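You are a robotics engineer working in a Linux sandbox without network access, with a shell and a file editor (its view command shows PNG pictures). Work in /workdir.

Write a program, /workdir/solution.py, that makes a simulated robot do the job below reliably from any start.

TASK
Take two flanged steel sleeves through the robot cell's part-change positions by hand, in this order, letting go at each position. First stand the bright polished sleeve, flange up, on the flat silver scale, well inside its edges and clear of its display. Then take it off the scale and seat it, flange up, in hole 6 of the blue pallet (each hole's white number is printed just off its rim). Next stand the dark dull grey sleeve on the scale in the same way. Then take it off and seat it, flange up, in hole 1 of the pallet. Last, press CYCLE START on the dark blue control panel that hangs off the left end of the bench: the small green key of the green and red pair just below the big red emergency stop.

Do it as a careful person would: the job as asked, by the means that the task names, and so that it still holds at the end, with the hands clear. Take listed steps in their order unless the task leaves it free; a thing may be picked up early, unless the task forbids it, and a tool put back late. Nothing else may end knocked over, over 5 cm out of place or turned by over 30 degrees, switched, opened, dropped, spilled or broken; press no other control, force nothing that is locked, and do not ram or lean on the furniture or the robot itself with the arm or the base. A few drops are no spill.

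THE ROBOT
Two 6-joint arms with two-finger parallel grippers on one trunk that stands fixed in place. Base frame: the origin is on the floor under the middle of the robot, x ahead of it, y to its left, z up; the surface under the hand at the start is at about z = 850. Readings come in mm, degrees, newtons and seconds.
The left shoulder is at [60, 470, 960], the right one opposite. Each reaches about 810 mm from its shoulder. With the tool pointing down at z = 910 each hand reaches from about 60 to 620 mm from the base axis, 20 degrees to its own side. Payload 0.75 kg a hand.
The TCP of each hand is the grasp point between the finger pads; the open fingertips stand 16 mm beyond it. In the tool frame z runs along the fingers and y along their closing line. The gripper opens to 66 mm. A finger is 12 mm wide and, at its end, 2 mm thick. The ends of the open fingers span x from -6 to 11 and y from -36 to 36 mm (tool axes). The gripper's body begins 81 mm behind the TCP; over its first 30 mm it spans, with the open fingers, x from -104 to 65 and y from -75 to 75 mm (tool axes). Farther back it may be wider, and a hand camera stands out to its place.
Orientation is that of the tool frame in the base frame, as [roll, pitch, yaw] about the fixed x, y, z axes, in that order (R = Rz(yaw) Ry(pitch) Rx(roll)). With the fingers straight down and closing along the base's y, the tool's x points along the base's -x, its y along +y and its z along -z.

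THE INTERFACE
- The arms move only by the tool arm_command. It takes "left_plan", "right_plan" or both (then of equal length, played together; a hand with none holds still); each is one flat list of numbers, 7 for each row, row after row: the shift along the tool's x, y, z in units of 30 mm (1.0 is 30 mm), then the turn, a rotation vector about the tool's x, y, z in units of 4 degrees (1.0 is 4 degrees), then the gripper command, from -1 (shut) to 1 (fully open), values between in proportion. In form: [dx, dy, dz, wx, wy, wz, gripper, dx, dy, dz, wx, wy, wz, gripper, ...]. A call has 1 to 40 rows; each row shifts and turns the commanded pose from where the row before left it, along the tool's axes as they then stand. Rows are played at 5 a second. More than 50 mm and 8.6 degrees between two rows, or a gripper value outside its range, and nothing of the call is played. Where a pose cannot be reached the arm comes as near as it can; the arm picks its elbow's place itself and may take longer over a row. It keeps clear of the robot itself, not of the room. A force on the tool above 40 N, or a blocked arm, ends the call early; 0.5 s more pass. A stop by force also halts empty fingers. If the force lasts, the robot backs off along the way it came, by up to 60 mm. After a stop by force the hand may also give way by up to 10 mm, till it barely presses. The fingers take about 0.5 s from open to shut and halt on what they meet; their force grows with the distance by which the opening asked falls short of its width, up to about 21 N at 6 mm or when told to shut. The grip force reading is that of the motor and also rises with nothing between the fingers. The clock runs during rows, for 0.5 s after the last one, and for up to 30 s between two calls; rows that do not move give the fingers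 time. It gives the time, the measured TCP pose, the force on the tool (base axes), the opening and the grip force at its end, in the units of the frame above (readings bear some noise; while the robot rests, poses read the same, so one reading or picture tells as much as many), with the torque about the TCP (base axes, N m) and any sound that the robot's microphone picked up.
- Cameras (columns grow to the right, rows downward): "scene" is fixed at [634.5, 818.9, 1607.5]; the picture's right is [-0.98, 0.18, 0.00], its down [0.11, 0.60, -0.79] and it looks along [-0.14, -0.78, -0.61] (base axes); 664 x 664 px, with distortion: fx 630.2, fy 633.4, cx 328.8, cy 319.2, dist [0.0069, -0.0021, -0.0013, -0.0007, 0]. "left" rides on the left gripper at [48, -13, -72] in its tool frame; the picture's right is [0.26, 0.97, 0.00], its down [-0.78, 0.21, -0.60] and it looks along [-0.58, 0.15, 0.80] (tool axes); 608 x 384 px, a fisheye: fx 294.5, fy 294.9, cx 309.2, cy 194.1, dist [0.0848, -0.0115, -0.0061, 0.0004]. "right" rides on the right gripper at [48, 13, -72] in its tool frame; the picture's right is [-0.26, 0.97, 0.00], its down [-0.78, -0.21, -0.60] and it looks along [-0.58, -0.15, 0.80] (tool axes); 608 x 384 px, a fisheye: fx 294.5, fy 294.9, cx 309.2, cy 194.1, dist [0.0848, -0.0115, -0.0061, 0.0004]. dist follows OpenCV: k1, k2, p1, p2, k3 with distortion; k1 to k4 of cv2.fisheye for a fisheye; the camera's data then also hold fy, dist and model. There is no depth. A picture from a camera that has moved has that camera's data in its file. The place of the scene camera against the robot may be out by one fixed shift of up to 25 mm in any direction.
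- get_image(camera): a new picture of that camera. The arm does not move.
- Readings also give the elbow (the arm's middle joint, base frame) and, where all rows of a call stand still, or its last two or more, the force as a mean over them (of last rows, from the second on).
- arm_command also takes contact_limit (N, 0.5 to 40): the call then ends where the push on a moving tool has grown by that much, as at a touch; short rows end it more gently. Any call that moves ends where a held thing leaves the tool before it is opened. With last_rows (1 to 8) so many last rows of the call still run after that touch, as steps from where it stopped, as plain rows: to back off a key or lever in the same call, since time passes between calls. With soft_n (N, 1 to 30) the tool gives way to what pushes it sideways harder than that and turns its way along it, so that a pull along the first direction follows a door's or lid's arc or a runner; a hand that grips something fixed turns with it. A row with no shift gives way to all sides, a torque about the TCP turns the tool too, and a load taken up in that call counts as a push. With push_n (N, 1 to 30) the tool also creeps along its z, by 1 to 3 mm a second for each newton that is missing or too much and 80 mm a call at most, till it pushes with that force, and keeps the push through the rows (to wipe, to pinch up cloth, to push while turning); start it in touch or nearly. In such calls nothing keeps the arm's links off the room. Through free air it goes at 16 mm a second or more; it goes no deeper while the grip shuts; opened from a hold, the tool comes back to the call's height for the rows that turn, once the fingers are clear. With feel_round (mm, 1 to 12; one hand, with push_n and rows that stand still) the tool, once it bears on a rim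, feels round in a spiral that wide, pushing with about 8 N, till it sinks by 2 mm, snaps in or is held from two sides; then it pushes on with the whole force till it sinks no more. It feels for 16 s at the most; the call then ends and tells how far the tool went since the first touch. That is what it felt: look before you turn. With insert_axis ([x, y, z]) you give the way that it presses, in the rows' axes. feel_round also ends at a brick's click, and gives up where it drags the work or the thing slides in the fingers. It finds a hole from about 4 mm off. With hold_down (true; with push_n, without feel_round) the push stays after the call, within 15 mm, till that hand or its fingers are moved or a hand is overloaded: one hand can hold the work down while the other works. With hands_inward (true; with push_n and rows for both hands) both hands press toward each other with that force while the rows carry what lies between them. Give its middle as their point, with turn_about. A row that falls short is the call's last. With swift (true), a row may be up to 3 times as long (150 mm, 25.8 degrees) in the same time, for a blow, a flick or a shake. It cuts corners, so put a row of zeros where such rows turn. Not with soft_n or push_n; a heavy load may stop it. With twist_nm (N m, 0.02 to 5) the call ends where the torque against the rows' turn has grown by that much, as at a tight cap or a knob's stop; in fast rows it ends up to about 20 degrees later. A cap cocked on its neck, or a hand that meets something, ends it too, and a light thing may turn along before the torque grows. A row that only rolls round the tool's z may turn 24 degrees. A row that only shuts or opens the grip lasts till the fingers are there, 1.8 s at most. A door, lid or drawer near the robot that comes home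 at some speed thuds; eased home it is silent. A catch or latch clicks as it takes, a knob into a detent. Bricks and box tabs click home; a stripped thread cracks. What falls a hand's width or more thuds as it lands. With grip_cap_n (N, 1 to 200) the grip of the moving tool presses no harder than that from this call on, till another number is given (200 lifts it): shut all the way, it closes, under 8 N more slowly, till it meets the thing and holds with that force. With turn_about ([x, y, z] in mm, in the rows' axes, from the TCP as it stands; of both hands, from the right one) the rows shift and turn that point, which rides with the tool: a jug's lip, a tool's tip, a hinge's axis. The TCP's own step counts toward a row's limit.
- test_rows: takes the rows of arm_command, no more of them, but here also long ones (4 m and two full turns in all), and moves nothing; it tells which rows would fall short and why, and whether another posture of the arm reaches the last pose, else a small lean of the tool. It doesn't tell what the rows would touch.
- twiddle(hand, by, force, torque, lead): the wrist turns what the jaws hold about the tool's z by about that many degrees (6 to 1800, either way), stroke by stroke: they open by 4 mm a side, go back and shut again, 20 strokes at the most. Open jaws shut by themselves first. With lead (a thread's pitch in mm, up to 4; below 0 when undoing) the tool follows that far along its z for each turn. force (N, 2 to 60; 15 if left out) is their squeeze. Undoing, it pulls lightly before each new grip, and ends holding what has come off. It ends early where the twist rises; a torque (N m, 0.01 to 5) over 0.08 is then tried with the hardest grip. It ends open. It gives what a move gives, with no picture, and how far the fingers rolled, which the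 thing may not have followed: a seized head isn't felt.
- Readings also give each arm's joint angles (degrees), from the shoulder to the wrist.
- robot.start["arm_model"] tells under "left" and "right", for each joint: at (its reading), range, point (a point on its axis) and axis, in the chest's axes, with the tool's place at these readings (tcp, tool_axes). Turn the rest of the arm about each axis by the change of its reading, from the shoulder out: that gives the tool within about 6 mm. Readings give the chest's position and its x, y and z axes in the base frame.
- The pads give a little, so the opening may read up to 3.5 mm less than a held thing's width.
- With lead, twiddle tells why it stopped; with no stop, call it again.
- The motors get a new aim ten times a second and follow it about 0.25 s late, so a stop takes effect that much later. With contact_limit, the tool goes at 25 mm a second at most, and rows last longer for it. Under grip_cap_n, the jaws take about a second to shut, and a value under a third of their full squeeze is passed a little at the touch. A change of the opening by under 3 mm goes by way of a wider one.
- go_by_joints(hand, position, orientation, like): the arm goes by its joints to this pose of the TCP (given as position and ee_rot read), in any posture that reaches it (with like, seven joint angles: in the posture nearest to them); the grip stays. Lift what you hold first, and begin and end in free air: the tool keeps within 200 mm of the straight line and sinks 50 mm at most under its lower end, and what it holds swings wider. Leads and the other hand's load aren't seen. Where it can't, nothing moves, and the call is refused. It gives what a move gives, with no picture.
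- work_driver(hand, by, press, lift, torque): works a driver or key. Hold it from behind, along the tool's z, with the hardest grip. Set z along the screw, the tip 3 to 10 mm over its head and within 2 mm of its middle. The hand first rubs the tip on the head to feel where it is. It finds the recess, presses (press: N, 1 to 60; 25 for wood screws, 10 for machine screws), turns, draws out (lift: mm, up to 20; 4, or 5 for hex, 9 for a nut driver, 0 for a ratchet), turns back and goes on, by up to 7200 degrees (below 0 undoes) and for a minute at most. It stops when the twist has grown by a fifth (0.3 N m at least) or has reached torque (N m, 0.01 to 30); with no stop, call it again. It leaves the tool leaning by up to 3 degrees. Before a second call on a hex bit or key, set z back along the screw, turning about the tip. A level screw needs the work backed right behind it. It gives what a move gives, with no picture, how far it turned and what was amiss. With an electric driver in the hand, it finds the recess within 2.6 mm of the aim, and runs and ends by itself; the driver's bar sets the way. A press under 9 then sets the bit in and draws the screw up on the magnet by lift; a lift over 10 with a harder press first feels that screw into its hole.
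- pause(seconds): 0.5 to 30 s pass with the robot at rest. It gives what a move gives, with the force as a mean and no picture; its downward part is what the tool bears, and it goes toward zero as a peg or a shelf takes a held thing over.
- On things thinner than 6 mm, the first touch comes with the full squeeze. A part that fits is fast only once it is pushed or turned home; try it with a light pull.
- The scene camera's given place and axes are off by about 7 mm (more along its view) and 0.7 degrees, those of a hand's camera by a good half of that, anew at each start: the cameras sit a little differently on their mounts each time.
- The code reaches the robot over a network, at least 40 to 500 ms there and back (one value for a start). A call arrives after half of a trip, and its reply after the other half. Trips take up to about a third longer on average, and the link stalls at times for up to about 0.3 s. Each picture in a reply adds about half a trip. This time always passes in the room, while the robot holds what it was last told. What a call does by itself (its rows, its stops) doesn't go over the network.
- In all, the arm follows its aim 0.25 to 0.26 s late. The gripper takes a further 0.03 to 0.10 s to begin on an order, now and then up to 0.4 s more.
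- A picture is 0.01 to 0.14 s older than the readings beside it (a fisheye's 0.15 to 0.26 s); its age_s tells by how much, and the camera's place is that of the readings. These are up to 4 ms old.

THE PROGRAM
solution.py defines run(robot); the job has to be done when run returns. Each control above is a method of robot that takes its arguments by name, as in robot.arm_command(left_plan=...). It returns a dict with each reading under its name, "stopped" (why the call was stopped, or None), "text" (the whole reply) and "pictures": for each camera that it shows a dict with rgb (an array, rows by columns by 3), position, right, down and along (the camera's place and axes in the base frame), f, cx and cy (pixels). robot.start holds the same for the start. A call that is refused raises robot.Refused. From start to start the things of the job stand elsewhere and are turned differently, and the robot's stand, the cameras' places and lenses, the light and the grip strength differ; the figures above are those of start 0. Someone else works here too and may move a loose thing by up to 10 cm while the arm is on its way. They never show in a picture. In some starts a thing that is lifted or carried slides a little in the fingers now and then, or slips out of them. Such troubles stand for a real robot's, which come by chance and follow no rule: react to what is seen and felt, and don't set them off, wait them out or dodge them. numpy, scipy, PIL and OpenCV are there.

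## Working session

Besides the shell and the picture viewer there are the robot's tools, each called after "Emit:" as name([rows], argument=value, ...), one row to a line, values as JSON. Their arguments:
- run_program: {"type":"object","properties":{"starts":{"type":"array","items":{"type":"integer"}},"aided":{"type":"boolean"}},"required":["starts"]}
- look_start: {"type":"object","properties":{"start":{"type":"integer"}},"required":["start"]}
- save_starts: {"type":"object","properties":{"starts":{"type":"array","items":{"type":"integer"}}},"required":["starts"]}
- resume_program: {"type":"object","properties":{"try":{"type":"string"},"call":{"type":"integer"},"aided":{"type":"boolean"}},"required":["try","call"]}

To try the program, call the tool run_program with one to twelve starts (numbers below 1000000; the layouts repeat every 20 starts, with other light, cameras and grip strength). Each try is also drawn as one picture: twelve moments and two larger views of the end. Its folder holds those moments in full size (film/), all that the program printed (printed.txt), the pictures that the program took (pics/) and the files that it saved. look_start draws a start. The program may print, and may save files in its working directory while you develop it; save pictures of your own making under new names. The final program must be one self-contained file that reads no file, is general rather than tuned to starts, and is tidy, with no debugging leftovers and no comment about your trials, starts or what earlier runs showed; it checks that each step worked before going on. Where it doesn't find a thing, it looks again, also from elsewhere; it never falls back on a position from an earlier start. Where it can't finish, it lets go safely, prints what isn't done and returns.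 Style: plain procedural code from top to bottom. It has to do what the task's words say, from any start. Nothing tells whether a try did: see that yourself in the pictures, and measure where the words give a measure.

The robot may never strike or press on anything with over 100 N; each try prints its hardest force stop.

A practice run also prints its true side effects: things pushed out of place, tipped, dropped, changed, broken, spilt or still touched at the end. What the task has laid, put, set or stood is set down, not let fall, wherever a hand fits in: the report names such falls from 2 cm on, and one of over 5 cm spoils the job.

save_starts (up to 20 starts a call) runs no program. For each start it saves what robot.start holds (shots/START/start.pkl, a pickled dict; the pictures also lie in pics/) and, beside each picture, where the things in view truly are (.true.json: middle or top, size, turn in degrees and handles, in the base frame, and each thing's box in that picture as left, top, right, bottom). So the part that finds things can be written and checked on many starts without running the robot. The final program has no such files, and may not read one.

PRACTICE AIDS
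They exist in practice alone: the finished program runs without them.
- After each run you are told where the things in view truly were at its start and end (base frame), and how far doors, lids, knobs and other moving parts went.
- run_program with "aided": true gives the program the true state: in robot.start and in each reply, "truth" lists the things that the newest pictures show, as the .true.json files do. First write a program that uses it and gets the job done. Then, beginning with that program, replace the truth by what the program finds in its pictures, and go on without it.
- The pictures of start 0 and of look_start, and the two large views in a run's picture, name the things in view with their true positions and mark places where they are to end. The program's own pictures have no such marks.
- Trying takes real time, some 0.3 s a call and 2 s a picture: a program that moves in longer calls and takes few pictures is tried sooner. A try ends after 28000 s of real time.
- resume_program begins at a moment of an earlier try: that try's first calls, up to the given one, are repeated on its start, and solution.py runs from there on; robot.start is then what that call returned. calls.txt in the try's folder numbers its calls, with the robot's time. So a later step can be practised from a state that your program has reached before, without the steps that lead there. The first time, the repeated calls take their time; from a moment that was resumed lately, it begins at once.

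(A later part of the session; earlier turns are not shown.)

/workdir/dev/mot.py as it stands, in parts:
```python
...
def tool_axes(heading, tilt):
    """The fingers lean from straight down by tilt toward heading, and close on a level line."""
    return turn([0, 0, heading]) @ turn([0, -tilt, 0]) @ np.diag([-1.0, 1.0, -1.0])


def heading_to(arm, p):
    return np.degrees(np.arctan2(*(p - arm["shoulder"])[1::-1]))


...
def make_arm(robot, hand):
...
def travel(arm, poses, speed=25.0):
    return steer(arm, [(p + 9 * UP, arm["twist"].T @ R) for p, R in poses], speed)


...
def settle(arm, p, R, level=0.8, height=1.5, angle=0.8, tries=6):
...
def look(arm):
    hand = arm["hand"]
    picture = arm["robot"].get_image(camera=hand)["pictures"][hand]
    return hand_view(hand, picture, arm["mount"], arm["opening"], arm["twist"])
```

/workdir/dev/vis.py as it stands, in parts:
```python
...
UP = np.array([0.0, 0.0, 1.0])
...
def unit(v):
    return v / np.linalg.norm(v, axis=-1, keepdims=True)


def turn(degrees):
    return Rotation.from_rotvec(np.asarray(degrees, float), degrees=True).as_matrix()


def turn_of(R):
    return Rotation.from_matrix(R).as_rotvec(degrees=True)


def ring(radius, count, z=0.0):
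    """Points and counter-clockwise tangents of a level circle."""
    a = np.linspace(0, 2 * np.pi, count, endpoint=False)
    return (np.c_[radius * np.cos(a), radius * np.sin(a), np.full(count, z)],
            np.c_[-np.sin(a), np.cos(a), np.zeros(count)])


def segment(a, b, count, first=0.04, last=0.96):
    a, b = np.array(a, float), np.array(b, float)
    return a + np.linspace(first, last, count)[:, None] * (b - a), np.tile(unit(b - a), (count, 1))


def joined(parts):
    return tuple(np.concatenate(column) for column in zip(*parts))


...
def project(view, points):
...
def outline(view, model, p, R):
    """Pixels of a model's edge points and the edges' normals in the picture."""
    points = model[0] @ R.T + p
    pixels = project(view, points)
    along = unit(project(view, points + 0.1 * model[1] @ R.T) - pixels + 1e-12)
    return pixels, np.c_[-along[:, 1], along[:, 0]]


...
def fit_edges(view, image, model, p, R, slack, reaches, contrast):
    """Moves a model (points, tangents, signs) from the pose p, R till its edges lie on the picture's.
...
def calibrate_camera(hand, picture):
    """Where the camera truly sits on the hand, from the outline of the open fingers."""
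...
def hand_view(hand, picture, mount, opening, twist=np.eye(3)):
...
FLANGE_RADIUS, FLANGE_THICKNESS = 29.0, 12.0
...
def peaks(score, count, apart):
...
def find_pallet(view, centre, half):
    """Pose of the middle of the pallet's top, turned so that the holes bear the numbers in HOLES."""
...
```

```bash
cd /workdir && cat dev/vis.py
```

```text
import cv2
import numpy as np
from scipy.ndimage import map_coordinates
from scipy.spatial.transform import Rotation

UP = np.array([0.0, 0.0, 1.0])
BENCH_Z = 850.0
SIDE = {"left": 1.0, "right": -1.0}

PALLET_HALF = np.array([83.5, 119.0])
PALLET_TOP = 30.0
HOLE_RADIUS = 19.2
HOLES = {n + 1: np.array([40.0 - 80.0 * (n // 3), 78.0 - 78.0 * (n % 3), 0.0]) for n in range(6)}


def unit(v):
    return v / np.linalg.norm(v, axis=-1, keepdims=True)


def turn(degrees):
    return Rotation.from_rotvec(np.asarray(degrees, float), degrees=True).as_matrix()


def turn_of(R):
    return Rotation.from_matrix(R).as_rotvec(degrees=True)


def ring(radius, count, z=0.0):
    """Points and counter-clockwise tangents of a level circle."""
    a = np.linspace(0, 2 * np.pi, count, endpoint=False)
    return (np.c_[radius * np.cos(a), radius * np.sin(a), np.full(count, z)],
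            np.c_[-np.sin(a), np.cos(a), np.zeros(count)])


def segment(a, b, count, first=0.04, last=0.96):
    a, b = np.array(a, float), np.array(b, float)
    return a + np.linspace(first, last, count)[:, None] * (b - a), np.tile(unit(b - a), (count, 1))


def joined(parts):
    return tuple(np.concatenate(column) for column in zip(*parts))


def make_view(picture):
    axes = np.stack([picture["right"], picture["down"], picture["along"]], 1)
    view = dict(picture, R=Rotation.from_matrix(axes).as_matrix(), p=np.array(picture["position"], float))
    view["rgb"] = cv2.GaussianBlur(np.asarray(picture["rgb"], np.float32), (0, 0), 0.6)
    view["free"] = cv2.erode(np.ones(view["rgb"].shape[:2], np.float32), np.ones((7, 7)), borderValue=0)
    return view


def project(view, points):
    x, y, z = np.moveaxis((points - view["p"]) @ view["R"], -1, 0)
    k = view.get("dist", np.zeros(5))
    if view.get("model") == "fisheye":
        r = np.hypot(x, y) + 1e-9
        t = np.minimum(np.arctan2(r, z), 1.6)
        s = t * np.polyval([k[3], k[2], k[1], k[0], 1], t * t) / r
        u, v = x * s, y * s
    else:
        a, b = np.clip([x, y] / np.maximum(z, 1e-3), -2, 2)
        r2 = a * a + b * b
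        s = np.polyval([k[4], k[1], k[0], 1], r2)
        u = a * s + 2 * k[2] * a * b + k[3] * (r2 + 2 * a * a)
        v = b * s + 2 * k[3] * a * b + k[2] * (r2 + 2 * b * b)
    return np.stack([view["f"] * u + view["cx"], view.get("fy", view["f"]) * v + view["cy"]], -1)


def sample(image, pixels):
    at = [pixels[..., 1], pixels[..., 0]]
    if image.ndim == 2:
        return map_coordinates(image, at, order=1, mode="nearest")
    return np.stack([map_coordinates(image[..., c], at, order=1, mode="nearest") for c in range(3)], -1)


def outline(view, model, p, R):
    """Pixels of a model's edge points and the edges' normals in the picture."""
    points = model[0] @ R.T + p
    pixels = project(view, points)
    along = unit(project(view, points + 0.1 * model[1] @ R.T) - pixels + 1e-12)
    return pixels, np.c_[-along[:, 1], along[:, 0]]


def find_edges(image, pixels, normals, signs, reach):
    """Offset and strength of the best step along each normal: rising (1), falling (-1) or either (0)."""
    steps = np.arange(-reach - 1, reach + 1.01, 0.5)
    profile = sample(image, pixels[:, None] + steps[:, None] * normals[:, None])
    change = profile[:, 4:] - profile[:, :-4]
    steps = steps[2:-2]
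    if image.ndim == 2:
        change = change[..., None]
    strength = np.where(signs[:, None] == 0, np.sqrt((change ** 2).mean(2)), signs[:, None] * change.mean(2))
    best = (strength * (1 - 0.5 * (steps / reach) ** 2)).argmax(1).clip(1, len(steps) - 2)
    before, peak, after = (strength[np.arange(len(best)), best + d] for d in (-1, 0, 1))
    fine = np.clip(0.5 * (before - after) / np.minimum(before - 2 * peak + after, -1e-6), -1, 1)
    return steps[best] + 0.5 * fine, peak


def fit_edges(view, image, model, p, R, slack, reaches, contrast):
    """Moves a model (points, tangents, signs) from the pose p, R till its edges lie on the picture's.

    slack gives how far the pose may be off (3 shifts, 3 turns). Returns the pose, the share of the
    visible points that lie on an edge, and the number of visible points."""
    def posed(x):
        return p + x[:3], turn(x[3:]) @ R

    def pixels_at(x):
        shift, axes = posed(x)
        return project(view, model[0] @ axes.T + shift)

    x, slack = np.zeros(6), np.asarray(slack, float)
    for reach in reaches:
        pixels, normals = outline(view, model, *posed(x))
        offsets, strength = find_edges(image, pixels, normals, model[2], reach)
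        visible = sample(view["free"], pixels) > 0.5
        usable = visible & (strength > contrast)
        targets = pixels + offsets[:, None] * normals
        scale = max(0.3 * reach, 0.5)
        for _ in range(3):
            now = pixels_at(x)
            error = ((now - targets) * normals).sum(1)
            J = np.stack([((pixels_at(x + 0.01 * d) - now) * normals).sum(1) / 0.01 for d in np.eye(6)], 1)
            weight = usable / (1 + (error / scale) ** 2) / (2 * scale) ** 2
            x = x - np.linalg.solve(J.T * weight @ J + np.diag(slack ** -2), J.T * weight @ error + x / slack ** 2)
    on_edge = usable & (np.abs(error) < 0.9)
    return dict(p=posed(x)[0], R=posed(x)[1], share=on_edge.sum() / max(visible.sum(), 1), seen=visible.sum())


def top_view(view, image, centre, half, step):
    """The picture as it lies on the level plane through centre: x runs down the rows, y along them."""
    span = np.arange(-half, half + 0.01, step)
    grid = np.stack(np.broadcast_arrays(span[:, None], span[None], 0.0), -1) + centre
    u, v = np.moveaxis(project(view, grid).astype(np.float32), -1, 0)
    return cv2.remap(image, u, v, cv2.INTER_LINEAR), cv2.remap(view["free"], u, v, cv2.INTER_NEAREST), grid


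def camera_mount(hand):
    """Nominal place and axes of a hand's camera in its tool frame."""
    s = SIDE[hand]
    along, right = unit(np.array([-0.5768, 0.1528 * s, 0.8025])), np.array([0.256 * s, 0.9667, 0.0])
    down = unit(np.cross(along, right))
    return np.array([48.1, -12.6 * s, -71.6]), np.stack([np.cross(down, along), down, along], 1)


def finger_corners(side, opening):
    """A finger's outline in the tool frame: back, the two corners of the tip, inner edge."""
    corners = np.array([[16.3, 48.0, -20.0], [9.1, 32.5, 15.75], [-0.76, 32.3, 15.35], [-20.3, 37.5, -40.0]])
    return (corners - [0, 33 - opening / 2, 0]) * [1, side, 1]


def calibrate_camera(hand, picture):
    """Where the camera truly sits on the hand, from the outline of the open fingers."""
    view = make_view(picture)
    view["p"], view["R"] = camera_mount(hand)
    parts = []
    for side in (1, -1):
        c = finger_corners(side, 66)
        for part in (segment(c[0], c[1], 14), segment(c[1], c[2], 6, 0.2, 0.8), segment(c[2], c[3], 16)):
            parts.append(part + (np.full(len(part[0]), side),))
    model = joined(parts)
    light = np.minimum(view["rgb"].max(2), 130)
    pixels, normals = outline(view, model, np.zeros(3), np.eye(3))
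    shifts = np.mgrid[-10:11:2, -10:11:2, -12:13:3].reshape(3, -1).T
    pixels = project(view, model[0] + shifts[:, None])
    outward = 4 * normals * model[2][:, None]
    score = np.clip(sample(light, pixels + outward) - sample(light, pixels - outward), -30, 30).sum(1)
    fit = fit_edges(view, light, model, shifts[score.argmax()], np.eye(3), [6, 6, 6, 0.4, 0.4, 0.4], (8, 5, 3, 2, 2), 8)
    return fit["R"].T @ (view["p"] - fit["p"]), fit["R"].T @ view["R"], fit["share"]


def hide(view, points, margin=9):
    hull = cv2.convexHull(project(view, points).clip(-3000, 3000).astype(np.int32))
    cv2.fillConvexPoly(view["free"], hull, 0)
    cv2.polylines(view["free"], [hull], True, 0, margin)


def hand_view(hand, picture, mount, opening, twist=np.eye(3)):
    view = make_view(picture)
    p, R = camera_mount(hand)
    view["tool_R"] = view["R"] @ R.T
    view["tool_p"] = view["p"] - view["tool_R"] @ p
    view["tool_R"] = twist @ view["tool_R"]
    view["p"], view["R"] = view["tool_p"] + view["tool_R"] @ mount[0], view["tool_R"] @ mount[1]
    for side in (1, -1):
        c = finger_corners(side, opening)
        root = np.array([c[0], c[3], c[3] + [-10, 0, -35], c[0] + [0, 30 * side, -55], c[0] + [3, 30 * side, -8]])
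        for part in (c, root):
            hide(view, part @ view["tool_R"].T + view["tool_p"])
    return view


def blueness(view):
    return view["rgb"][..., 2] - view["rgb"][..., 0]


def fit_pallet(view, p, R, slack=(15, 15, 15, 4, 4, 4), reaches=(10, 7, 4, 3, 2, 2)):
    parts = [(ring(HOLE_RADIUS, 36)[0] + hole, ring(HOLE_RADIUS, 36)[1], np.ones(36)) for hole in HOLES.values()]
    corners = np.c_[PALLET_HALF * [[1, -1], [1, 1], [-1, 1], [-1, -1]], np.zeros(4)]
    for a, b in zip(corners, np.roll(corners, -1, 0)):
        if np.cross(b - a, UP) @ ((view["p"] - p) @ R - a) < 0:
            parts.append(segment(a, b, 30) + (-np.ones(30),))
    points, tangents, signs = joined(parts)
    return fit_edges(view, blueness(view), (points, tangents, signs), p, R, slack, reaches, 10)


FLANGE_RADIUS, FLANGE_THICKNESS = 29.0, 12.0
BODY_RADIUS, SLEEVE_HEIGHT = 17.5, 62.0
RADII = [27.8, 20.0, 16.5, 10.7, 29.0, -1.2]


def flange_model(view, p, R):
    """The edges of a sleeve's top face that show from this view: rim, groove and bore."""
    toward = (view["p"] - p) @ R
    parts = []
    for radius, count, sign, first, last in ((RADII[0], 96, 0, -1.0, -0.3), (RADII[1], 60, 1, -1.0, 0.0),
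                                             (RADII[2], 60, -1, 0.3, 1.0), (RADII[3], 36, 1, 0.0, 1.0)):
        points, tangents = ring(radius, count)
        facing = points @ unit(toward * [1, 1, 0]) / radius
        keep = (facing >= first) & (facing <= last)
        parts.append((points[keep], tangents[keep], np.full(keep.sum(), sign)))
    return joined(parts)


def fit_flange(view, p, R, slack=(8, 8, 8, 3, 3, 0.01)):
    """Pose of a sleeve's top face near the given one."""
    pixels_per_mm = view["f"] / np.linalg.norm(p - view["p"])
    reaches = [max(2.0, mm * pixels_per_mm) for mm in (2.0, 1.5, 1.0, 0.6, 0.4)]
    return fit_edges(view, view["rgb"], flange_model(view, p, R), p, R, slack, reaches, 3)


def peaks(score, count, apart):
    found = []
    score = score.copy()
    for _ in range(count):
        row, column = np.unravel_index(score.argmax(), score.shape)
        found.append((score[row, column], row, column))
        cv2.circle(score, (int(column), int(row)), apart, -1e9, -1)
    return found


def flange_candidates(view, centre, half, count):
    """Places on the level through centre that look like rings of a flange's size."""
    image, free, grid = top_view(view, view["rgb"], centre, half + 32, 1.0)
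    image = np.log(cv2.GaussianBlur(image, (0, 0), 0.8) + 15)
    gx, gy = (cv2.Sobel(image, cv2.CV_32F, *order, scale=0.125) for order in ((0, 1), (1, 0)))
    norm = ((gx * gx + gy * gy).mean(2) + 0.015 ** 2) / np.maximum(free, 1e-6)
    even, odd = (gx * gx - gy * gy).mean(2) / norm, (2 * gx * gy).mean(2) / norm
    x, y = np.mgrid[-32:33, -32:33]
    radius, angle = np.hypot(x, y), np.arctan2(y, x)
    score = 0
    for r, width in ((28.3, 1.2), (18.3, 1.8), (10.3, 1.2)):
        band = np.exp(-0.5 * ((radius - r) / width) ** 2)
        band /= 3 * band.sum()
        score = score + cv2.filter2D(even, -1, band * np.cos(2 * angle)) + cv2.filter2D(odd, -1, band * np.sin(2 * angle))
    return [(value, grid[row + 32, column + 32]) for value, row, column in peaks(score[32:-32, 32:-32], count, 25)]


def find_flanges(view, centre, half, heights=(0,), count=4):
    """The upright sleeves whose top lies within half of centre, best first."""
    candidates = [c for z in heights for c in flange_candidates(view, centre + z * UP, half, count)]
    fits = [dict(fit_flange(view, p, np.eye(3)), rings=value) for value, p in candidates if value > 0.15]
    found = []
    for fit in sorted(fits, key=lambda f: -f["share"]):
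        if fit["seen"] > 50 and all(np.linalg.norm(fit["p"] - other["p"]) > 45 for other in found):
            found.append(fit)
    return found


def flange_brightness(view, fit):
    points = np.vstack([ring(r, 24)[0] for r in (13.5, 22.5, 25.5)]) @ fit["R"].T + fit["p"]
    pixels = project(view, points)
    return float(np.median(sample(view["rgb"], pixels).mean(1)[sample(view["free"], pixels) > 0.5]))


def best_placing(evidence, draw_template, half, step, angles):
    """Cell and turn at which a template, drawn over points x, y, matches the evidence best."""
    span = np.arange(-half, half + 0.01, step)
    x, y = np.meshgrid(span, span, indexing="ij")
    best = (-np.inf,)
    for angle in angles:
        c, s = np.cos(np.radians(angle)), np.sin(np.radians(angle))
        template = draw_template(c * x + s * y, c * y - s * x).astype(np.float32)
        score = cv2.filter2D(evidence, -1, template / np.abs(template).sum(), borderType=cv2.BORDER_CONSTANT)
        best = max(best, peaks(score, 1, 1)[0] + (angle,))
    return best


def pallet_template(x, y):
    outside = np.maximum(np.abs(x) - PALLET_HALF[0], np.abs(y) - PALLET_HALF[1])
    in_hole = np.min([np.hypot(x - h[0], y - h[1]) for h in HOLES.values()], 0) < HOLE_RADIUS
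    return np.where(in_hole, -2.0, np.where(outside < 0, 1.0, np.where(outside < 25, -1.0, 0.0)))


def find_pallet(view, centre, half):
    """Pose of the middle of the pallet's top, turned so that the holes bear the numbers in HOLES."""
    rgb = view["rgb"]
    blue = np.clip(((rgb[..., 2] - rgb[..., 0]) / (rgb[..., 2] + rgb[..., 0] + 60) - 0.2) * 10, -1, 1)
    image, free, grid = top_view(view, blue, centre, half + 130, 4.0)
    _, row, column, angle = best_placing(image * free, pallet_template, 180, 4.0, range(-90, 90, 6))
    start = grid[row, column]
    fits = [fit_pallet(view, start + [dx, dy, 0], turn(angle * UP)) for dx, dy in ((0, 0), (9, 0), (-9, 0), (0, 9), (0, -9))]
    fit = max(fits, key=lambda f: f["share"])
    fit = fit_pallet(view, fit["p"], fit["R"], reaches=(4, 3, 2, 2))
    if numeral_whiteness(view, fit["p"], fit["R"] @ turn(180 * UP)) > numeral_whiteness(view, fit["p"], fit["R"]):
        fit["R"] = fit["R"] @ turn(180 * UP)
    return fit


NUMERAL_OFFSET = np.array([-28.0, 26.0, 0.0])


def numeral_whiteness(view, p, R):
    patch = np.mgrid[-7:8, -5:6, 0:1].reshape(3, -1).T
    shares = []
    for hole in HOLES.values():
        pixels = project(view, (hole + NUMERAL_OFFSET + patch) @ R.T + p)
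        if sample(view["free"], pixels).min() > 0.5:
            shares.append(sample(view["rgb"][..., 0], pixels).std())
    return np.median(shares) if shares else 0.0
```

```bash
cd /workdir && cat dev/mot.py dev/exp1.py dev/ld.py dev/sheet.py dev/t11.py
```

```text
WRIST_TO_TCP = 200.0
ARM_LIMIT = 603.5
GRASP_POINT = np.array([3.0, 0.0, 2.0])


def tool_axes(heading, tilt):
    """The fingers lean from straight down by tilt toward heading, and close on a level line."""
    return turn([0, 0, heading]) @ turn([0, -tilt, 0]) @ np.diag([-1.0, 1.0, -1.0])


def heading_to(arm, p):
    return np.degrees(np.arctan2(*(p - arm["shoulder"])[1::-1]))


def take_readings(arm, reply):
    hand = arm["hand"]
    arm["p"] = np.array(reply[hand + "_position"], float)
    arm["R"] = arm["twist"] @ Rotation.from_euler("xyz", reply[hand + "_ee_rot"], degrees=True).as_matrix()
    arm["opening"] = reply[hand + "_grip_width"]
    arm["force"] = np.array(reply[hand + "_wrist_force"], float)


def make_arm(robot, hand):
    start = robot.start
    arm = dict(robot=robot, hand=hand, twist=np.eye(3), grip=1.0,
               shoulder=np.add(start["arm_model"][hand]["point"][1], start["chest position"]))
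    take_readings(arm, start)
    arm["aim_p"], arm["aim_R"] = arm["p"], arm["R"]
    arm["mount"] = calibrate_camera(hand, start["pictures"][hand])
    return arm


def within_reach(arm, p, R):
    """The nearest place to p that leaves the elbow a little bent."""
    wrist = p - WRIST_TO_TCP * R[:, 2] - arm["shoulder"]
    level = np.hypot(*wrist[:2])
    excess = level - np.sqrt(max(ARM_LIMIT ** 2 - wrist[2] ** 2, 1.0))
    return p - max(excess, 0.0) * wrist * [1, 1, 0] / level


def steer(arm, poses, speed=25.0, still=1, **options):
    """Leads the commanded pose (motor frame) through the poses, at most speed mm a row."""
    rows, p, R = [], arm["aim_p"], arm["aim_R"]
    for goal_p, goal_R in poses:
        from_p, from_R, swing = p, R, turn_of(R.T @ goal_R)
        count = int(np.ceil(1.3 * max(np.linalg.norm(goal_p - p) / speed, np.linalg.norm(swing) / min(5, speed / 3), 0.1)))
        for t in np.linspace(0, 1, count + 1)[1:]:
            t -= 0.6 * np.sin(2 * np.pi * t) / (2 * np.pi)
            next_R = from_R @ turn(t * swing)
            next_p = within_reach(arm, from_p + t * (goal_p - from_p), next_R)
            rows.append([*(R.T @ (next_p - p) / 30), *(turn_of(R.T @ next_R) / 4), arm["grip"]])
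            p, R = next_p, next_R
    rows += [[0, 0, 0, 0, 0, 0, arm["grip"]]] * still
    for first in range(0, len(rows), 40):
        plan = [float(value) for row in rows[first:first + 40] for value in row]
        reply = arm["robot"].arm_command(**{arm["hand"] + "_plan": plan}, **options)
        take_readings(arm, reply)
        if reply["stopped"]:
            arm["aim_p"], arm["aim_R"] = arm["p"], arm["twist"].T @ arm["R"]
            return reply["stopped"]
    arm["aim_p"], arm["aim_R"] = p, R
    return None


def travel(arm, poses, speed=25.0):
    return steer(arm, [(p + 9 * UP, arm["twist"].T @ R) for p, R in poses], speed)


def nudge(arm, shift, swing=(0, 0, 0), speed=6.0, **options):
    return steer(arm, [(arm["aim_p"] + shift, arm["twist"].T @ turn(swing) @ arm["twist"] @ arm["aim_R"])], speed, **options)


def settle(arm, p, R, level=0.8, height=1.5, angle=0.8, tries=6):
    for _ in range(tries):
        shift, swing = p - arm["p"], turn_of(R @ arm["R"].T)
        if np.hypot(*shift[:2]) < level and abs(shift[2]) < height and np.linalg.norm(swing) < angle:
            return True
        if nudge(arm, shift, swing):
            break
    return False


def set_grip(arm, value):
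    arm["grip"] = value
    return steer(arm, [], still=3)


def look(arm):
    hand = arm["hand"]
    picture = arm["robot"].get_image(camera=hand)["pictures"][hand]
    return hand_view(hand, picture, arm["mount"], arm["opening"], arm["twist"])

np.set_printoptions(suppress=True,precision=1,linewidth=200)
def show(arm,tag):
    print(tag,'p',arm['p'],'p-aim',arm['p']-arm['aim_p'],'open',arm['opening'],'F',arm['force'])
def intool(v,f): return v['tool_R'].T@(f['p']-v['tool_p']), v['tool_R'].T@f['R'][:,2]
def run(robot):
    T={t['name']:t for t in robot.start['truth']}
    C=(np.array(T['pallet nest 6']['top'])+T['pallet nest 1']['top'])/2; C[2]=880
    arm=make_arm(robot,'left')
    az=heading_to(arm,C); R=tool_axes(az,0)
    travel(arm,[(C+[0,0,170]+50*R[:,0],R)])
    v=look(arm); f=find_pallet(v,C,50); arm['twist']=f['R'].T; print('pallet',f['share'],f['p'],turn_of(f['R']))
    for name,tilt,hole in (('dull sleeve',40,None),('polished sleeve',25,1)):
        top=np.array(T[name]['centre'])+31*UP
        R=tool_axes(heading_to(arm,top),tilt)
        def grasp(top): return top-6*UP-R@GRASP_POINT
        travel(arm,[(grasp(top)-80*R[:,2]+60*UP,R),(grasp(top)-80*R[:,2]+20*UP,R)])
        for back in (35,0,0):
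            v=look(arm); F=find_flanges(v,top,25,(-6,0,6),1); f=F[0]; top=f['p']
            print(name,'rings %.2f share %.2f'%(f['rings'],f['share']),top,turn_of(f['R']),'tool',intool(v,f)[0])
            settle(arm,grasp(top)-back*R[:,2],R); show(arm,'at %d'%back)
        print(set_grip(arm,-1)); show(arm,'shut')
        v=look(arm); f=fit_flange(v,top,np.eye(3)); print('held',f['share'],turn_of(f['R']),intool(v,f)[0]); hp,hR=intool(v,f)[0],v['tool_R'].T@f['R']
        p0=arm['p'].copy()
        for k in range(5):
            print(nudge(arm,10*UP),end=''); show(arm,'lift')
        v=look(arm); f=fit_flange(v,v['tool_p']+v['tool_R']@hp,v['tool_R']@hR); print('held',f['share'],turn_of(f['R']),intool(v,f)[0])
        if hole:
            H=C+HOLES[hole]; R=tool_axes(heading_to(arm,H),tilt)
            travel(arm,[(arm['p']+40*UP,arm['R']),(grasp(H+110*UP)+60*R[:,1],R)],15); show(arm,'side'); v=look(arm)
            travel(arm,[(grasp(H+110*UP),R)],15); show(arm,'above'); v=look(arm)
            settle(arm,grasp(H+72*UP),R); show(arm,'hover'); v=look(arm)
            g=fit_pallet(v,C,np.eye(3)); f=fit_flange(v,v['tool_p']+v['tool_R']@hp,v['tool_R']@hR); print('held',f['share'],turn_of(f['R']),intool(v,f)[0],'pallet',g['share'],g['seen'],g['p'],turn_of(g['R']))
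            d=g['p']+g['R']@HOLES[hole]-(f['p']-62*f['R'][:,2]); print('d',d)
            settle(arm,arm['p']+d*[1,1,0],R); show(arm,'hover'); v=look(arm)
        for k in range(14):
            print(nudge(arm,-5*UP),end=''); show(arm,'down')
        v=look(arm); f=fit_flange(v,v['tool_p']+v['tool_R']@hp,v['tool_R']@hR); print('held',f['share'],turn_of(f['R']),intool(v,f)[0])
        set_grip(arm,1); show(arm,'open'); v=look(arm)
        nudge(arm,-50*R[:,2]+30*UP); show(arm,'back'); v=look(arm)
        nudge(arm,80*UP,speed=20)
import json,cv2,numpy as np,glob,pickle
def pic(path):
    d=json.load(open(path[:-4]+'.json')); d={k:(np.array(v) if isinstance(v,list) else v) for k,v in d.items()}
    d['rgb']=cv2.imread(path)[:,:,::-1].copy(); return d
def draw(im,uv,col,s=1,closed=True):
    cv2.polylines(im,[np.round(((uv+0.5)*s-0.5)*16).astype(np.int32)],closed,col,1,cv2.LINE_AA,4)
def dots(im,uv,col,s=1):
    for u in uv: cv2.circle(im,tuple(np.round(((u+0.5)*s-0.5)*16).astype(int).tolist()),16,col,-1,cv2.LINE_AA,4)
def big(p,s,gamma=0.7):
    return cv2.resize((255*(p['rgb'][:,:,::-1]/255.)**gamma).astype(np.uint8),None,fx=s,fy=s,interpolation=cv2.INTER_CUBIC)
np.set_printoptions(suppress=True,linewidth=200,precision=1)
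import sys,cv2,numpy as np,glob
def sheet(files,out,cols=2,scale=1.0):
    ims=[]
    for f in files:
        im=cv2.imread(f) if isinstance(f,str) else f
        if isinstance(f,str): cv2.putText(im,f.split('/')[-1][:-4],(3,14),0,0.5,(0,255,255),1)
        ims.append(im)
    h=max(i.shape[0] for i in ims); w=max(i.shape[1] for i in ims)
    ims=[cv2.copyMakeBorder(i,0,h-i.shape[0]+2,0,w-i.shape[1]+2,cv2.BORDER_CONSTANT) for i in ims]
    while len(ims)%cols: ims.append(np.zeros_like(ims[0]))
    im=np.vstack([np.hstack(ims[i:i+cols]) for i in range(0,len(ims),cols)])
    if scale!=1: im=cv2.resize(im,None,fx=scale,fy=scale,interpolation=cv2.INTER_AREA if scale<1 else cv2.INTER_CUBIC)
    cv2.imwrite(out,im)
if __name__=='__main__':
    sheet(sys.argv[4:],sys.argv[1],int(sys.argv[2]),float(sys.argv[3]))
import sys; sys.path.insert(0,'dev')
from vis import *; from ld import *; from sheet import sheet
from scipy.optimize import least_squares
np.set_printoptions(precision=2)
D='runs/004_start0/pics/'; M=calibrate_camera('left',pic(D+'000_left.png')); tw=turn([0.6,0.6,-3.]).T; out=[]
# q: rim lip r, chamfer depth, flange bottom depth, groove outer, groove inner, bore lip, bore r, bore chamfer depth
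q=np.array([28,1.0,10.5,20,17,11,10,1.0])
def model(q,v,p,R,ref=None):
    t=(v['p']-p)@R; parts=[]
    for k,(r,z,n,sg,a,b) in enumerate(((q[0],0,96,0,-1,-.5),(q[0],0,96,0,.5,1),(29,-q[1],96,0,.5,1),(29,-q[2],96,0,.6,1),(q[3],0,60,1,-1,-.3),(q[3],0,60,1,.6,1),(q[4],0,60,-1,.4,1),(q[4],0,60,-1,-1,-.6),(q[5],0,36,1,.3,1),(q[5],0,36,0,-1,-.3))):
        P,T=ring(r,n,z); fa=P@unit(t*[1,1,0])/r; kp=(fa>=a)&(fa<=b); parts.append((P[kp],T[kp],np.full(kp.sum(),sg),np.full(kp.sum(),k)))
    a0=np.arctan2(t[1],t[0]); da=np.arccos(29/np.hypot(*t[:2]))
    for s in (1,-1):
        x,y=29*np.cos(a0+s*da),29*np.sin(a0+s*da); P,T=segment([x,y,-2],[x,y,-9],6); parts.append((P,T,np.zeros(6),np.full(6,10)))
    return joined(parts)
V=[]
L=[(D+n,t,o) for n,t,o in (('010',[625,104,912],66),('018',[625,104,912],66),('026',[625,104,912],66),('033',[625,104,912],57),('064',[482,128,912],66),('072',[482,128,912],66),('076',[482,128,912],57),('060',[482,128,912],66))]
L+=[('runs/002_start0/pics/'+n,t,66) for n,t in (('009',[483,128,912]),('011',[483,128,912]),('014',[483,128,912]),('016',[483,128,912]),('019',[626,104,912]))]
for n,top,o in L:
    v=hand_view('left',pic(n+'_left.png'),M,66,tw); top=np.array(top,float)
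    F=[fit_edges(v,v['rgb'],model(q,v,top,np.eye(3))[:3],top+[a,b,c],np.eye(3),[8,8,8,2,2,.01],(7,5,3,2,2),3) for a in (-4,0,4) for b in (-4,0,4) for c in (-3,-1,1,3)]
    f=max(F,key=lambda f:f['share']); V.append([v,f['p'],f['R'],f['p'].copy(),f['R'].copy()])
for reach in (2.5,2,1.5,1.5):
    TG=[]
    for v,p,R,p0,R0 in V:
        m=model(q,v,p0,R0); u,n=outline(v,m,p,R); o,w=find_edges(v['rgb'],u,n,m[2],reach); TG.append((u+o[:,None]*n,n,(w>5)&(sample(v['free'],u)>.5),m[3]))
    def res(z):
        r=[]
        for i,(v,p,R,p0,R0) in enumerate(V):
            x=z[8+5*i:13+5*i]; u=project(v,model(z[:8],v,p0,R0)[0]@(turn([*x[3:],0])@R).T+p+x[:3]); r.append(((u-TG[i][0])*TG[i][1]).sum(1)*TG[i][2])
        return np.r_[np.concatenate(r),(z[:8]-q)*.1]
    z=least_squares(res,np.r_[q,np.zeros(5*len(V))],loss='cauchy',f_scale=.4,max_nfev=12).x; q=z[:8]; e=res(z)[:-8]
    for i in range(len(V)): x=z[8+5*i:13+5*i]; V[i][1]=V[i][1]+x[:3]; V[i][2]=turn([*x[3:],0])@V[i][2]
    print(q)
k=np.concatenate([t[3] for t in TG]); ok=np.concatenate([t[2] for t in TG])
print([(j,round(float((ok&(abs(e)<.6))[k==j].mean()),2)) for j in range(11)])
for (v,p,R,_,_),l in zip(V,L):
    print(l[0][-3:],p,turn_of(R)[:2],v['tool_R'].T@(p-v['tool_p']))
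    if l[0][-3:] in ('076','033'):
        S=3; im=big(pic(l[0]+'_left.png'),S); dots(im,project(v,model(q,v,p,R)[0]@R.T+p),(0,0,255),S)
        for r,z in ((17.5,-60),(16,-62),(17.5,-22)): dots(im,project(v,ring(r,48,z)[0]@R.T+p),(0,255,0),S)
        out.append(im[0:250*S,195*S:440*S])
sheet(out,'dev/z.png',2)
```

View /workdir/start0/pics/000_scene.png

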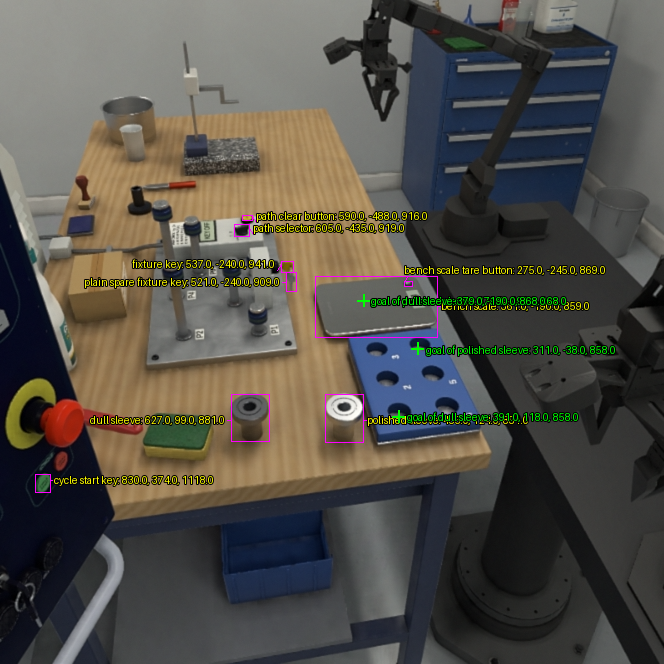

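```bash
cd /workdir && python3 -c "
import json
for t in json.load(open('shots/0/pics/000_scene.true.json')): print(t)
" 2>&1 | cut -c1-330 | head -40; ls runs/004_start0 runs/004_start0/pics | head -60; cat runs/004_start0/pics/000_left.json; nproc; free -g
```

```text
time_s
things
runs/004_start0:
calls.txt
film
film.png
pics
printed.txt
solution.py

runs/004_start0/pics:
000_left.json
000_left.png
000_right.json
000_right.png
000_scene.json
000_scene.png
003_left.json
003_left.png
005_left.json
005_left.png
010_left.json
010_left.png
018_left.json
018_left.png
026_left.json
026_left.png
033_left.json
033_left.png
051_left.json
051_left.png
054_left.json
054_left.png
056_left.json
056_left.png
060_left.json
060_left.png
064_left.json
064_left.png
072_left.json
072_left.png
076_left.json
076_left.png
083_left.json
083_left.png
086_left.json
086_left.png
088_left.json
088_left.png
096_left.json
096_left.png
105_left.json
105_left.png
122_left.json
122_left.png
124_left.json
124_left.png
127_left.json
127_left.png
{"position": [253.3, 458.4, 1229.7], "right": [-0.2532, 0.9675, 0.0004], "down": [0.7781, 0.2034, 0.5943], "along": [0.5749, 0.1507, -0.8043], "f": 294.5, "cx": 309.2, "cy": 194.1, "fy": 294.9, "dist": [0.0848, -0.0115, -0.0061, 0.0004], "model": "fisheye", "age_s": 0.233}2
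               total        used        free      shared  buff/cache   available
Mem:               3           0           3           0           0           3
Swap:              0           0           0
```

```bash
cd /workdir && python3 - <<'E'
s=open('dev/vis.py').read()
a=s.index('RADII = ['); b=s.index('def peaks(')
new='''# Circular edges of a flange: radius, depth, step in brightness going outward, and the part of the
# circle that shows it (-1 is the far side, 1 the side that faces the camera).
FLANGE_EDGES = ((28.0, 0.0, 0, -1.0, -0.5), (28.0, 0.0, 0, 0.5, 1.0), (29.0, 1.0, 0, 0.5, 1.0),
                (29.0, 12.1, 0, 0.6, 1.0), (19.9, 0.0, 1, -1.0, -0.3), (19.9, 0.0, 1, 0.6, 1.0),
                (17.05, 0.0, -1, 0.4, 1.0), (17.05, 0.0, -1, -1.0, -0.6), (10.9, 0.0, 1, 0.3, 1.0),
                (10.9, 0.0, 0, -1.0, -0.3))


def flange_model(view, p, R):
    """The edges of a sleeve's flange that show from this view."""
    toward = (view["p"] - p) @ R
    level = np.hypot(*toward[:2])
    parts = []
    for radius, depth, sign, first, last in FLANGE_EDGES:
        if depth == 0 or level > 1.5 * FLANGE_RADIUS:
            points, tangents = ring(radius, int(3.2 * radius), -depth)
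            facing = points[:, :2] @ toward[:2] / (radius * level)
            keep = (facing >= first) & (facing <= last)
            parts.append((points[keep], tangents[keep], np.full(keep.sum(), sign)))
    if level > 0.5 * toward[2] > FLANGE_RADIUS / 4 and level > 1.5 * FLANGE_RADIUS:
        for side in (1, -1):
            angle = np.arctan2(toward[1], toward[0]) + side * np.arccos(FLANGE_RADIUS / level)
            rim = FLANGE_RADIUS * np.array([np.cos(angle), np.sin(angle), 0])
            parts.append(segment(rim - 2 * UP, rim - 9 * UP, 6) + (np.zeros(6),))
    return joined(parts)


def edge_maps(view, blur):
    """How strongly the picture rises along each of 16 directions, spread by blur pixels."""
    grey = np.log(view["rgb"].mean(2) + 20)
    gx, gy = (cv2.Sobel(grey, cv2.CV_32F, *order, scale=0.125) for order in ((1, 0), (0, 1)))
    norm = (gx * gx + gy * gy + 0.02 ** 2) ** 1.5
    kernel = cv2.getStructuringElement(cv2.MORPH_ELLIPSE, (2 * blur + 1,) * 2)
    rises = [np.maximum(gx * np.cos(a) + gy * np.sin(a), 0) ** 3 / norm for a in np.arange(16) * np.pi / 8]
    return np.stack([cv2.blur(cv2.dilate(rise.astype(np.float32), kernel), (3, 3)) for rise in rises])


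def fit_flange(view, p, R, spread=5.0, lean=3.0):
    """Pose of a sleeve's top face that lies within about spread mm and lean degrees of the given one."""
    pixels_per_mm = view["f"] / np.linalg.norm(p - view["p"])
    model = flange_model(view, p, R)
    pixels, normals = outline(view, model, p, R)
    sight = unit(p - view["p"])
    across = unit(np.cross(view["R"][:, 1], sight))
    step = max(2.5 / pixels_per_mm, spread / 7)
    span = np.arange(-np.ceil(spread / step), np.ceil(spread / step) + 1) * step
    grid = np.stack(np.meshgrid(span, span, np.linspace(-spread, spread, 5)), -1).reshape(-1, 3)
    shifts = grid @ np.stack([across, np.cross(sight, across), sight])
    height, width = view["free"].shape
    column, row = np.moveaxis(project(view, model[0] @ R.T + p + shifts[:, None]).round().astype(int), -1, 0)
    row, column = row.clip(0, height - 1), column.clip(0, width - 1)
    maps = edge_maps(view, 1)
    direction = np.round(np.arctan2(normals[:, 1], normals[:, 0]) * 8 / np.pi).astype(int)
    rising, falling = maps[direction % 16, row, column], maps[(direction + 8) % 16, row, column]
    score = np.where(model[2] == 0, np.maximum(rising, falling), model[2] * (rising - 0.5 * falling * model[2] ** 2))
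    score = np.where(model[2] == 0, np.maximum(rising, falling), np.where(model[2] > 0, rising, falling))
    score = (score * view["free"][row, column]).sum(1)
    fits = []
    for _ in range(4):
        shift = shifts[score.argmax()]
        score[np.linalg.norm((shifts - shift) / step, axis=1) < 1.8] = -1
        fits.append(fit_edges(view, view["rgb"], model, p + shift, R, (8, 8, 8, lean, lean, 0.01), (4, 3, 2, 2), 3))
    best = max(fits, key=lambda f: f["share"])
    return fit_edges(view, view["rgb"], flange_model(view, best["p"], best["R"]), best["p"], best["R"],
                     (8, 8, 8, lean, lean, 0.01), (2, 2), 3)


'''
new=new.replace("    score = np.where(model[2] == 0, np.maximum(rising, falling), model[2] * (rising - 0.5 * falling * model[2] ** 2))\n","")
open('dev/vis.py','w').write(s[:a]+new+s[b:])
E
cat > dev/t12.py <<'E'
import sys,time; sys.path.insert(0,'dev')
from vis import *; from ld import *
D='runs/004_start0/pics/'; M=calibrate_camera('left',pic(D+'000_left.png')); tw=turn([0.6,0.6,-3.]).T; print(M[2])
L=[(D+n,t,o) for n,t,o in (('005',[625,104,912],66),('010',[625,104,912],66),('018',[625,104,912],66),('026',[625,104,912],66),('033',[619,108,938],57),('060',[482,128,912],66),('064',[482,128,912],66),('072',[482,128,912],66),('076',[482,128,912],57))]
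L+=[('runs/002_start0/pics/'+n,t,66) for n,t in (('009',[483,128,912]),('011',[483,128,912]),('014',[483,128,912]),('016',[483,128,912]),('019',[626,104,912]))]
rng=np.random.default_rng(0)
for n,top,o in L:
    v=hand_view('left',pic(n+'_left.png'),M,o,tw); top=np.array(top,float)
    f0=fit_flange(v,top,np.eye(3),12); f0=fit_flange(v,f0['p'],np.eye(3)); t=time.time()
    F=[fit_flange(v,f0['p']+rng.uniform(-4,4,3),turn([*rng.normal(0,1.5,2),0])) for k in range(10)]
    e=np.array([np.linalg.norm(f['p']-f0['p']) for f in F]); a=np.array([np.degrees(np.arccos(min(1,f['R'][:,2]@f0['R'][:,2]))) for f in F])
    print(n[-3:],f0['p'],turn_of(f0['R'])[:2],'share %.2f seen %d'%(f0['share'],f0['seen']),'err',np.sort(e)[-3:],np.sort(a)[-3:],'minshare %.2f t %.2f'%(min(f['share'] for f in F),(time.time()-t)/10))
E
python3 dev/t12.py
```

```text
0.9861111111111112
005 [631.6 103.8 909.6] [ 1.1 -0.8] share 0.83 seen 234 err [0. 0. 0.] [0. 0. 0.] minshare 0.82 t 0.40
010 [630.6 102.  909.7] [ 1.2 -0.9] share 0.91 seen 236 err [0. 0. 0.] [0. 0. 0.] minshare 0.91 t 0.41
018 [629.6 100.8 910. ] [ 1.2 -0.9] share 0.87 seen 232 err [0.  0.1 1.6] [0.  0.1 2.1] minshare 0.62 t 0.44
026 [629.7 101.  910. ] [ 1.3 -0.9] share 0.91 seen 211 err [0.  0.  1.7] [0.  0.  2.5] minshare 0.53 t 0.43
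033 [627.3 101.6 930.3] [2.1 0.3] share 0.83 seen 196 err [0.2 1.9 2. ] [0.1 2.8 3.4] minshare 0.48 t 0.44
060 [486.8 128.1 909.8] [ 0.5 -0.8] share 0.77 seen 236 err [0.  0.  0.1] [0.  0.  0.1] minshare 0.77 t 0.40
064 [485.6 127.2 909.9] [ 0.6 -0.7] share 0.91 seen 235 err [0. 0. 0.] [0. 0. 0.] minshare 0.91 t 0.41
072 [485.3 126.5 910.3] [ 0.6 -0.7] share 0.98 seen 223 err [0. 0. 0.] [0. 0. 0.] minshare 0.98 t 0.44
076 [485.2 126.3 910.1] [ 0.7 -0.8] share 0.98 seen 204 err [0. 0. 0.] [0. 0. 0.] minshare 0.98 t 0.43
009 [486.3 127.2 911.3] [ 0.3 -0.3] share 0.79 seen 238 err [0.1 0.1 0.1] [0.1 0.1 0.1] minshare 0.79 t 0.39
011 [486.  126.5 910.4] [ 0.2 -0.2] share 0.86 seen 234 err [0. 0. 0.] [0. 0. 0.] minshare 0.86 t 0.41
014 [485.8 127.5 910. ] [ 0.5 -1.1] share 0.94 seen 237 err [0. 0. 0.] [0. 0. 0.] minshare 0.94 t 0.41
016 [486.3 127.8 909.4] [ 1.2 -1.2] share 0.99 seen 217 err [0. 0. 0.] [0. 0. 0.] minshare 0.99 t 0.42
019 [632.7 102.8 910.5] [ 1.3 -1.1] share 0.86 seen 228 err [0. 0. 0.] [0. 0. 0.] minshare 0.86 t 0.35
```

```bash
cd /workdir && python3 - <<'E'
s=open('dev/vis.py').read()
s=s.replace('''    for _ in range(4):
        shift = shifts[score.argmax()]
        score[np.linalg.norm((shifts - shift) / step, axis=1) < 1.8] = -1
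        fits.append(fit_edges(view, view["rgb"], model, p + shift, R, (8, 8, 8, lean, lean, 0.01), (4, 3, 2, 2), 3))
    best = max(fits, key=lambda f: f["share"])
    return fit_edges(view, view["rgb"], flange_model(view, best["p"], best["R"]), best["p"], best["R"],
                     (8, 8, 8, lean, lean, 0.01), (2, 2), 3)
''','''    slack = (8, 8, 8, lean, lean, 0.01)
    for _ in range(4):
        shift = shifts[score.argmax()]
        score[np.linalg.norm((shifts - shift) / step, axis=1) < 1.8] = -1
        fits.append(fit_edges(view, view["rgb"], model, p + shift, R, slack, (4, 3, 2, 2), 3))
    best = max(fits, key=lambda f: f["share"])
    model = flange_model(view, best["p"], best["R"])
    fits = [fit_edges(view, view["rgb"], model, best["p"], turn(nod * lean * across) @ best["R"], slack, (3, 2, 2), 3)
            for nod in (0, -0.8, 0.8)]
    return max(fits, key=lambda f: f["share"])
''')
open('dev/vis.py','w').write(s)
E
python3 dev/t12.py | cut -c1-200 | sed -n 3,7p
python3 -c "
import json
for t in json.load(open('shots/0/pics/000_scene.true.json'))['things']:
    if any(k in t['name'] for k in ('scale','cycle','stop','panel')): print(t)
" | cut -c1-420
cat > dev/exp2.py <<'E'

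np.set_printoptions(suppress=True,precision=1,linewidth=200)
def show(arm,tag):
    print(tag,'p',arm['p'],'p-aim',arm['p']-arm['aim_p'],'open',arm['opening'],'F',arm['force'])
def run(robot):
    T={t['name']:t for t in robot.start['truth']}
    C=np.array(T['pallet nest 6']['top'])+[40,78,0]; C[2]=880
    arm=make_arm(robot,'right')
    S=C+[10,-230,-12]
    R=tool_axes(heading_to(arm,S),0)
    for q in ((C+S)/2+[0,0,200]+50*R[:,0], S+[0,0,200]+50*R[:,0], S+[18,0,90]):
        travel(arm,[(q,R)]); v=look(arm); f=find_pallet(v,C,50); print('pallet',f['share'],f['seen'],f['p'],turn_of(f['R']))
    travel(arm,[(np.array([300,-400,1150.]),tool_axes(0,0))])
    arm=make_arm(robot,'left')
    az=heading_to(arm,C); R=tool_axes(az,0)
    travel(arm,[(C+[0,0,170]+50*R[:,0],R)])
    v=look(arm); f=find_pallet(v,C,50); arm['twist']=f['R'].T; print('pallet',f['share'],f['p'],turn_of(f['R']))
    K=np.array(T['cycle start key']['centre'] if 'cycle start key' in T else [830,374,1118.]); print(K)
    R=tool_axes(-18,90)
    arm['grip']=-1
    travel(arm,[(np.array([450,400,1150.]),tool_axes(-10,45))]); look(arm)
    for d in (260,180,120,70,45):
        travel(arm,[(K-d*R[:,2],R)]); settle(arm,K-d*R[:,2],R); show(arm,'d %d'%d); look(arm)
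E
cat dev/vis.py dev/mot.py dev/exp2.py > solution.py
```

```text
010 [630.6 102.  909.7] [ 1.2 -0.9] share 0.91 seen 236 err [0. 0. 0.] [0. 0. 0.] minshare 0.91 t 0.29
018 [629.6 100.8 910. ] [ 1.2 -0.9] share 0.90 seen 232 err [0. 0. 0.] [0. 0. 0.] minshare 0.89 t 0.31
026 [629.6 101.1 910.1] [ 1.3 -0.9] share 0.92 seen 211 err [0.  0.  0.1] [0.  0.  0.1] minshare 0.91 t 0.31
033 [627.2 101.6 930.3] [2.1 0.3] share 0.86 seen 197 err [0.  0.4 0.5] [0.  0.2 0.6] minshare 0.74 t 0.32
060 [486.7 128.2 909.9] [ 0.6 -0.6] share 0.78 seen 236 err [0. 0. 0.] [0. 0. 0.] minshare 0.78 t 0.31
{'name': 'bench scale pan', 'top': [379.0, -190.0, 868.0], 'size': [146.0, 140.0], 'yaw': -90.0}
{'name': 'cycle start key', 'centre': [830.0, 374.0, 1118.0], 'handles': [[828.0, 375.0, 1118.0]], 'moves': 'slides', 'axis': [0.9, -0.44, 0.0], 'now': -0.0, 'shut_open': [0.0, 2.0], 'box': [35, 474, 50, 492]}
{'name': 'bench scale tare button', 'centre': [275.0, -245.0, 869.0], 'handles': [[275.0, -245.0, 871.0]], 'moves': 'slides', 'axis': [0.0, 0.0, -1.0], 'now': -0.0, 'shut_open': [0.0, 2.0], 'box': [404, 281, 412, 286]}
{'name': 'bench scale', 'centre': [361.0, -190.0, 859.0], 'size': [170.0, 220.0, 18.0], 'yaw': -90.0, 'tilt': 0, 'foot_top_z': [850.0, 868.0], 'box': [315, 276, 437, 337]}
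```

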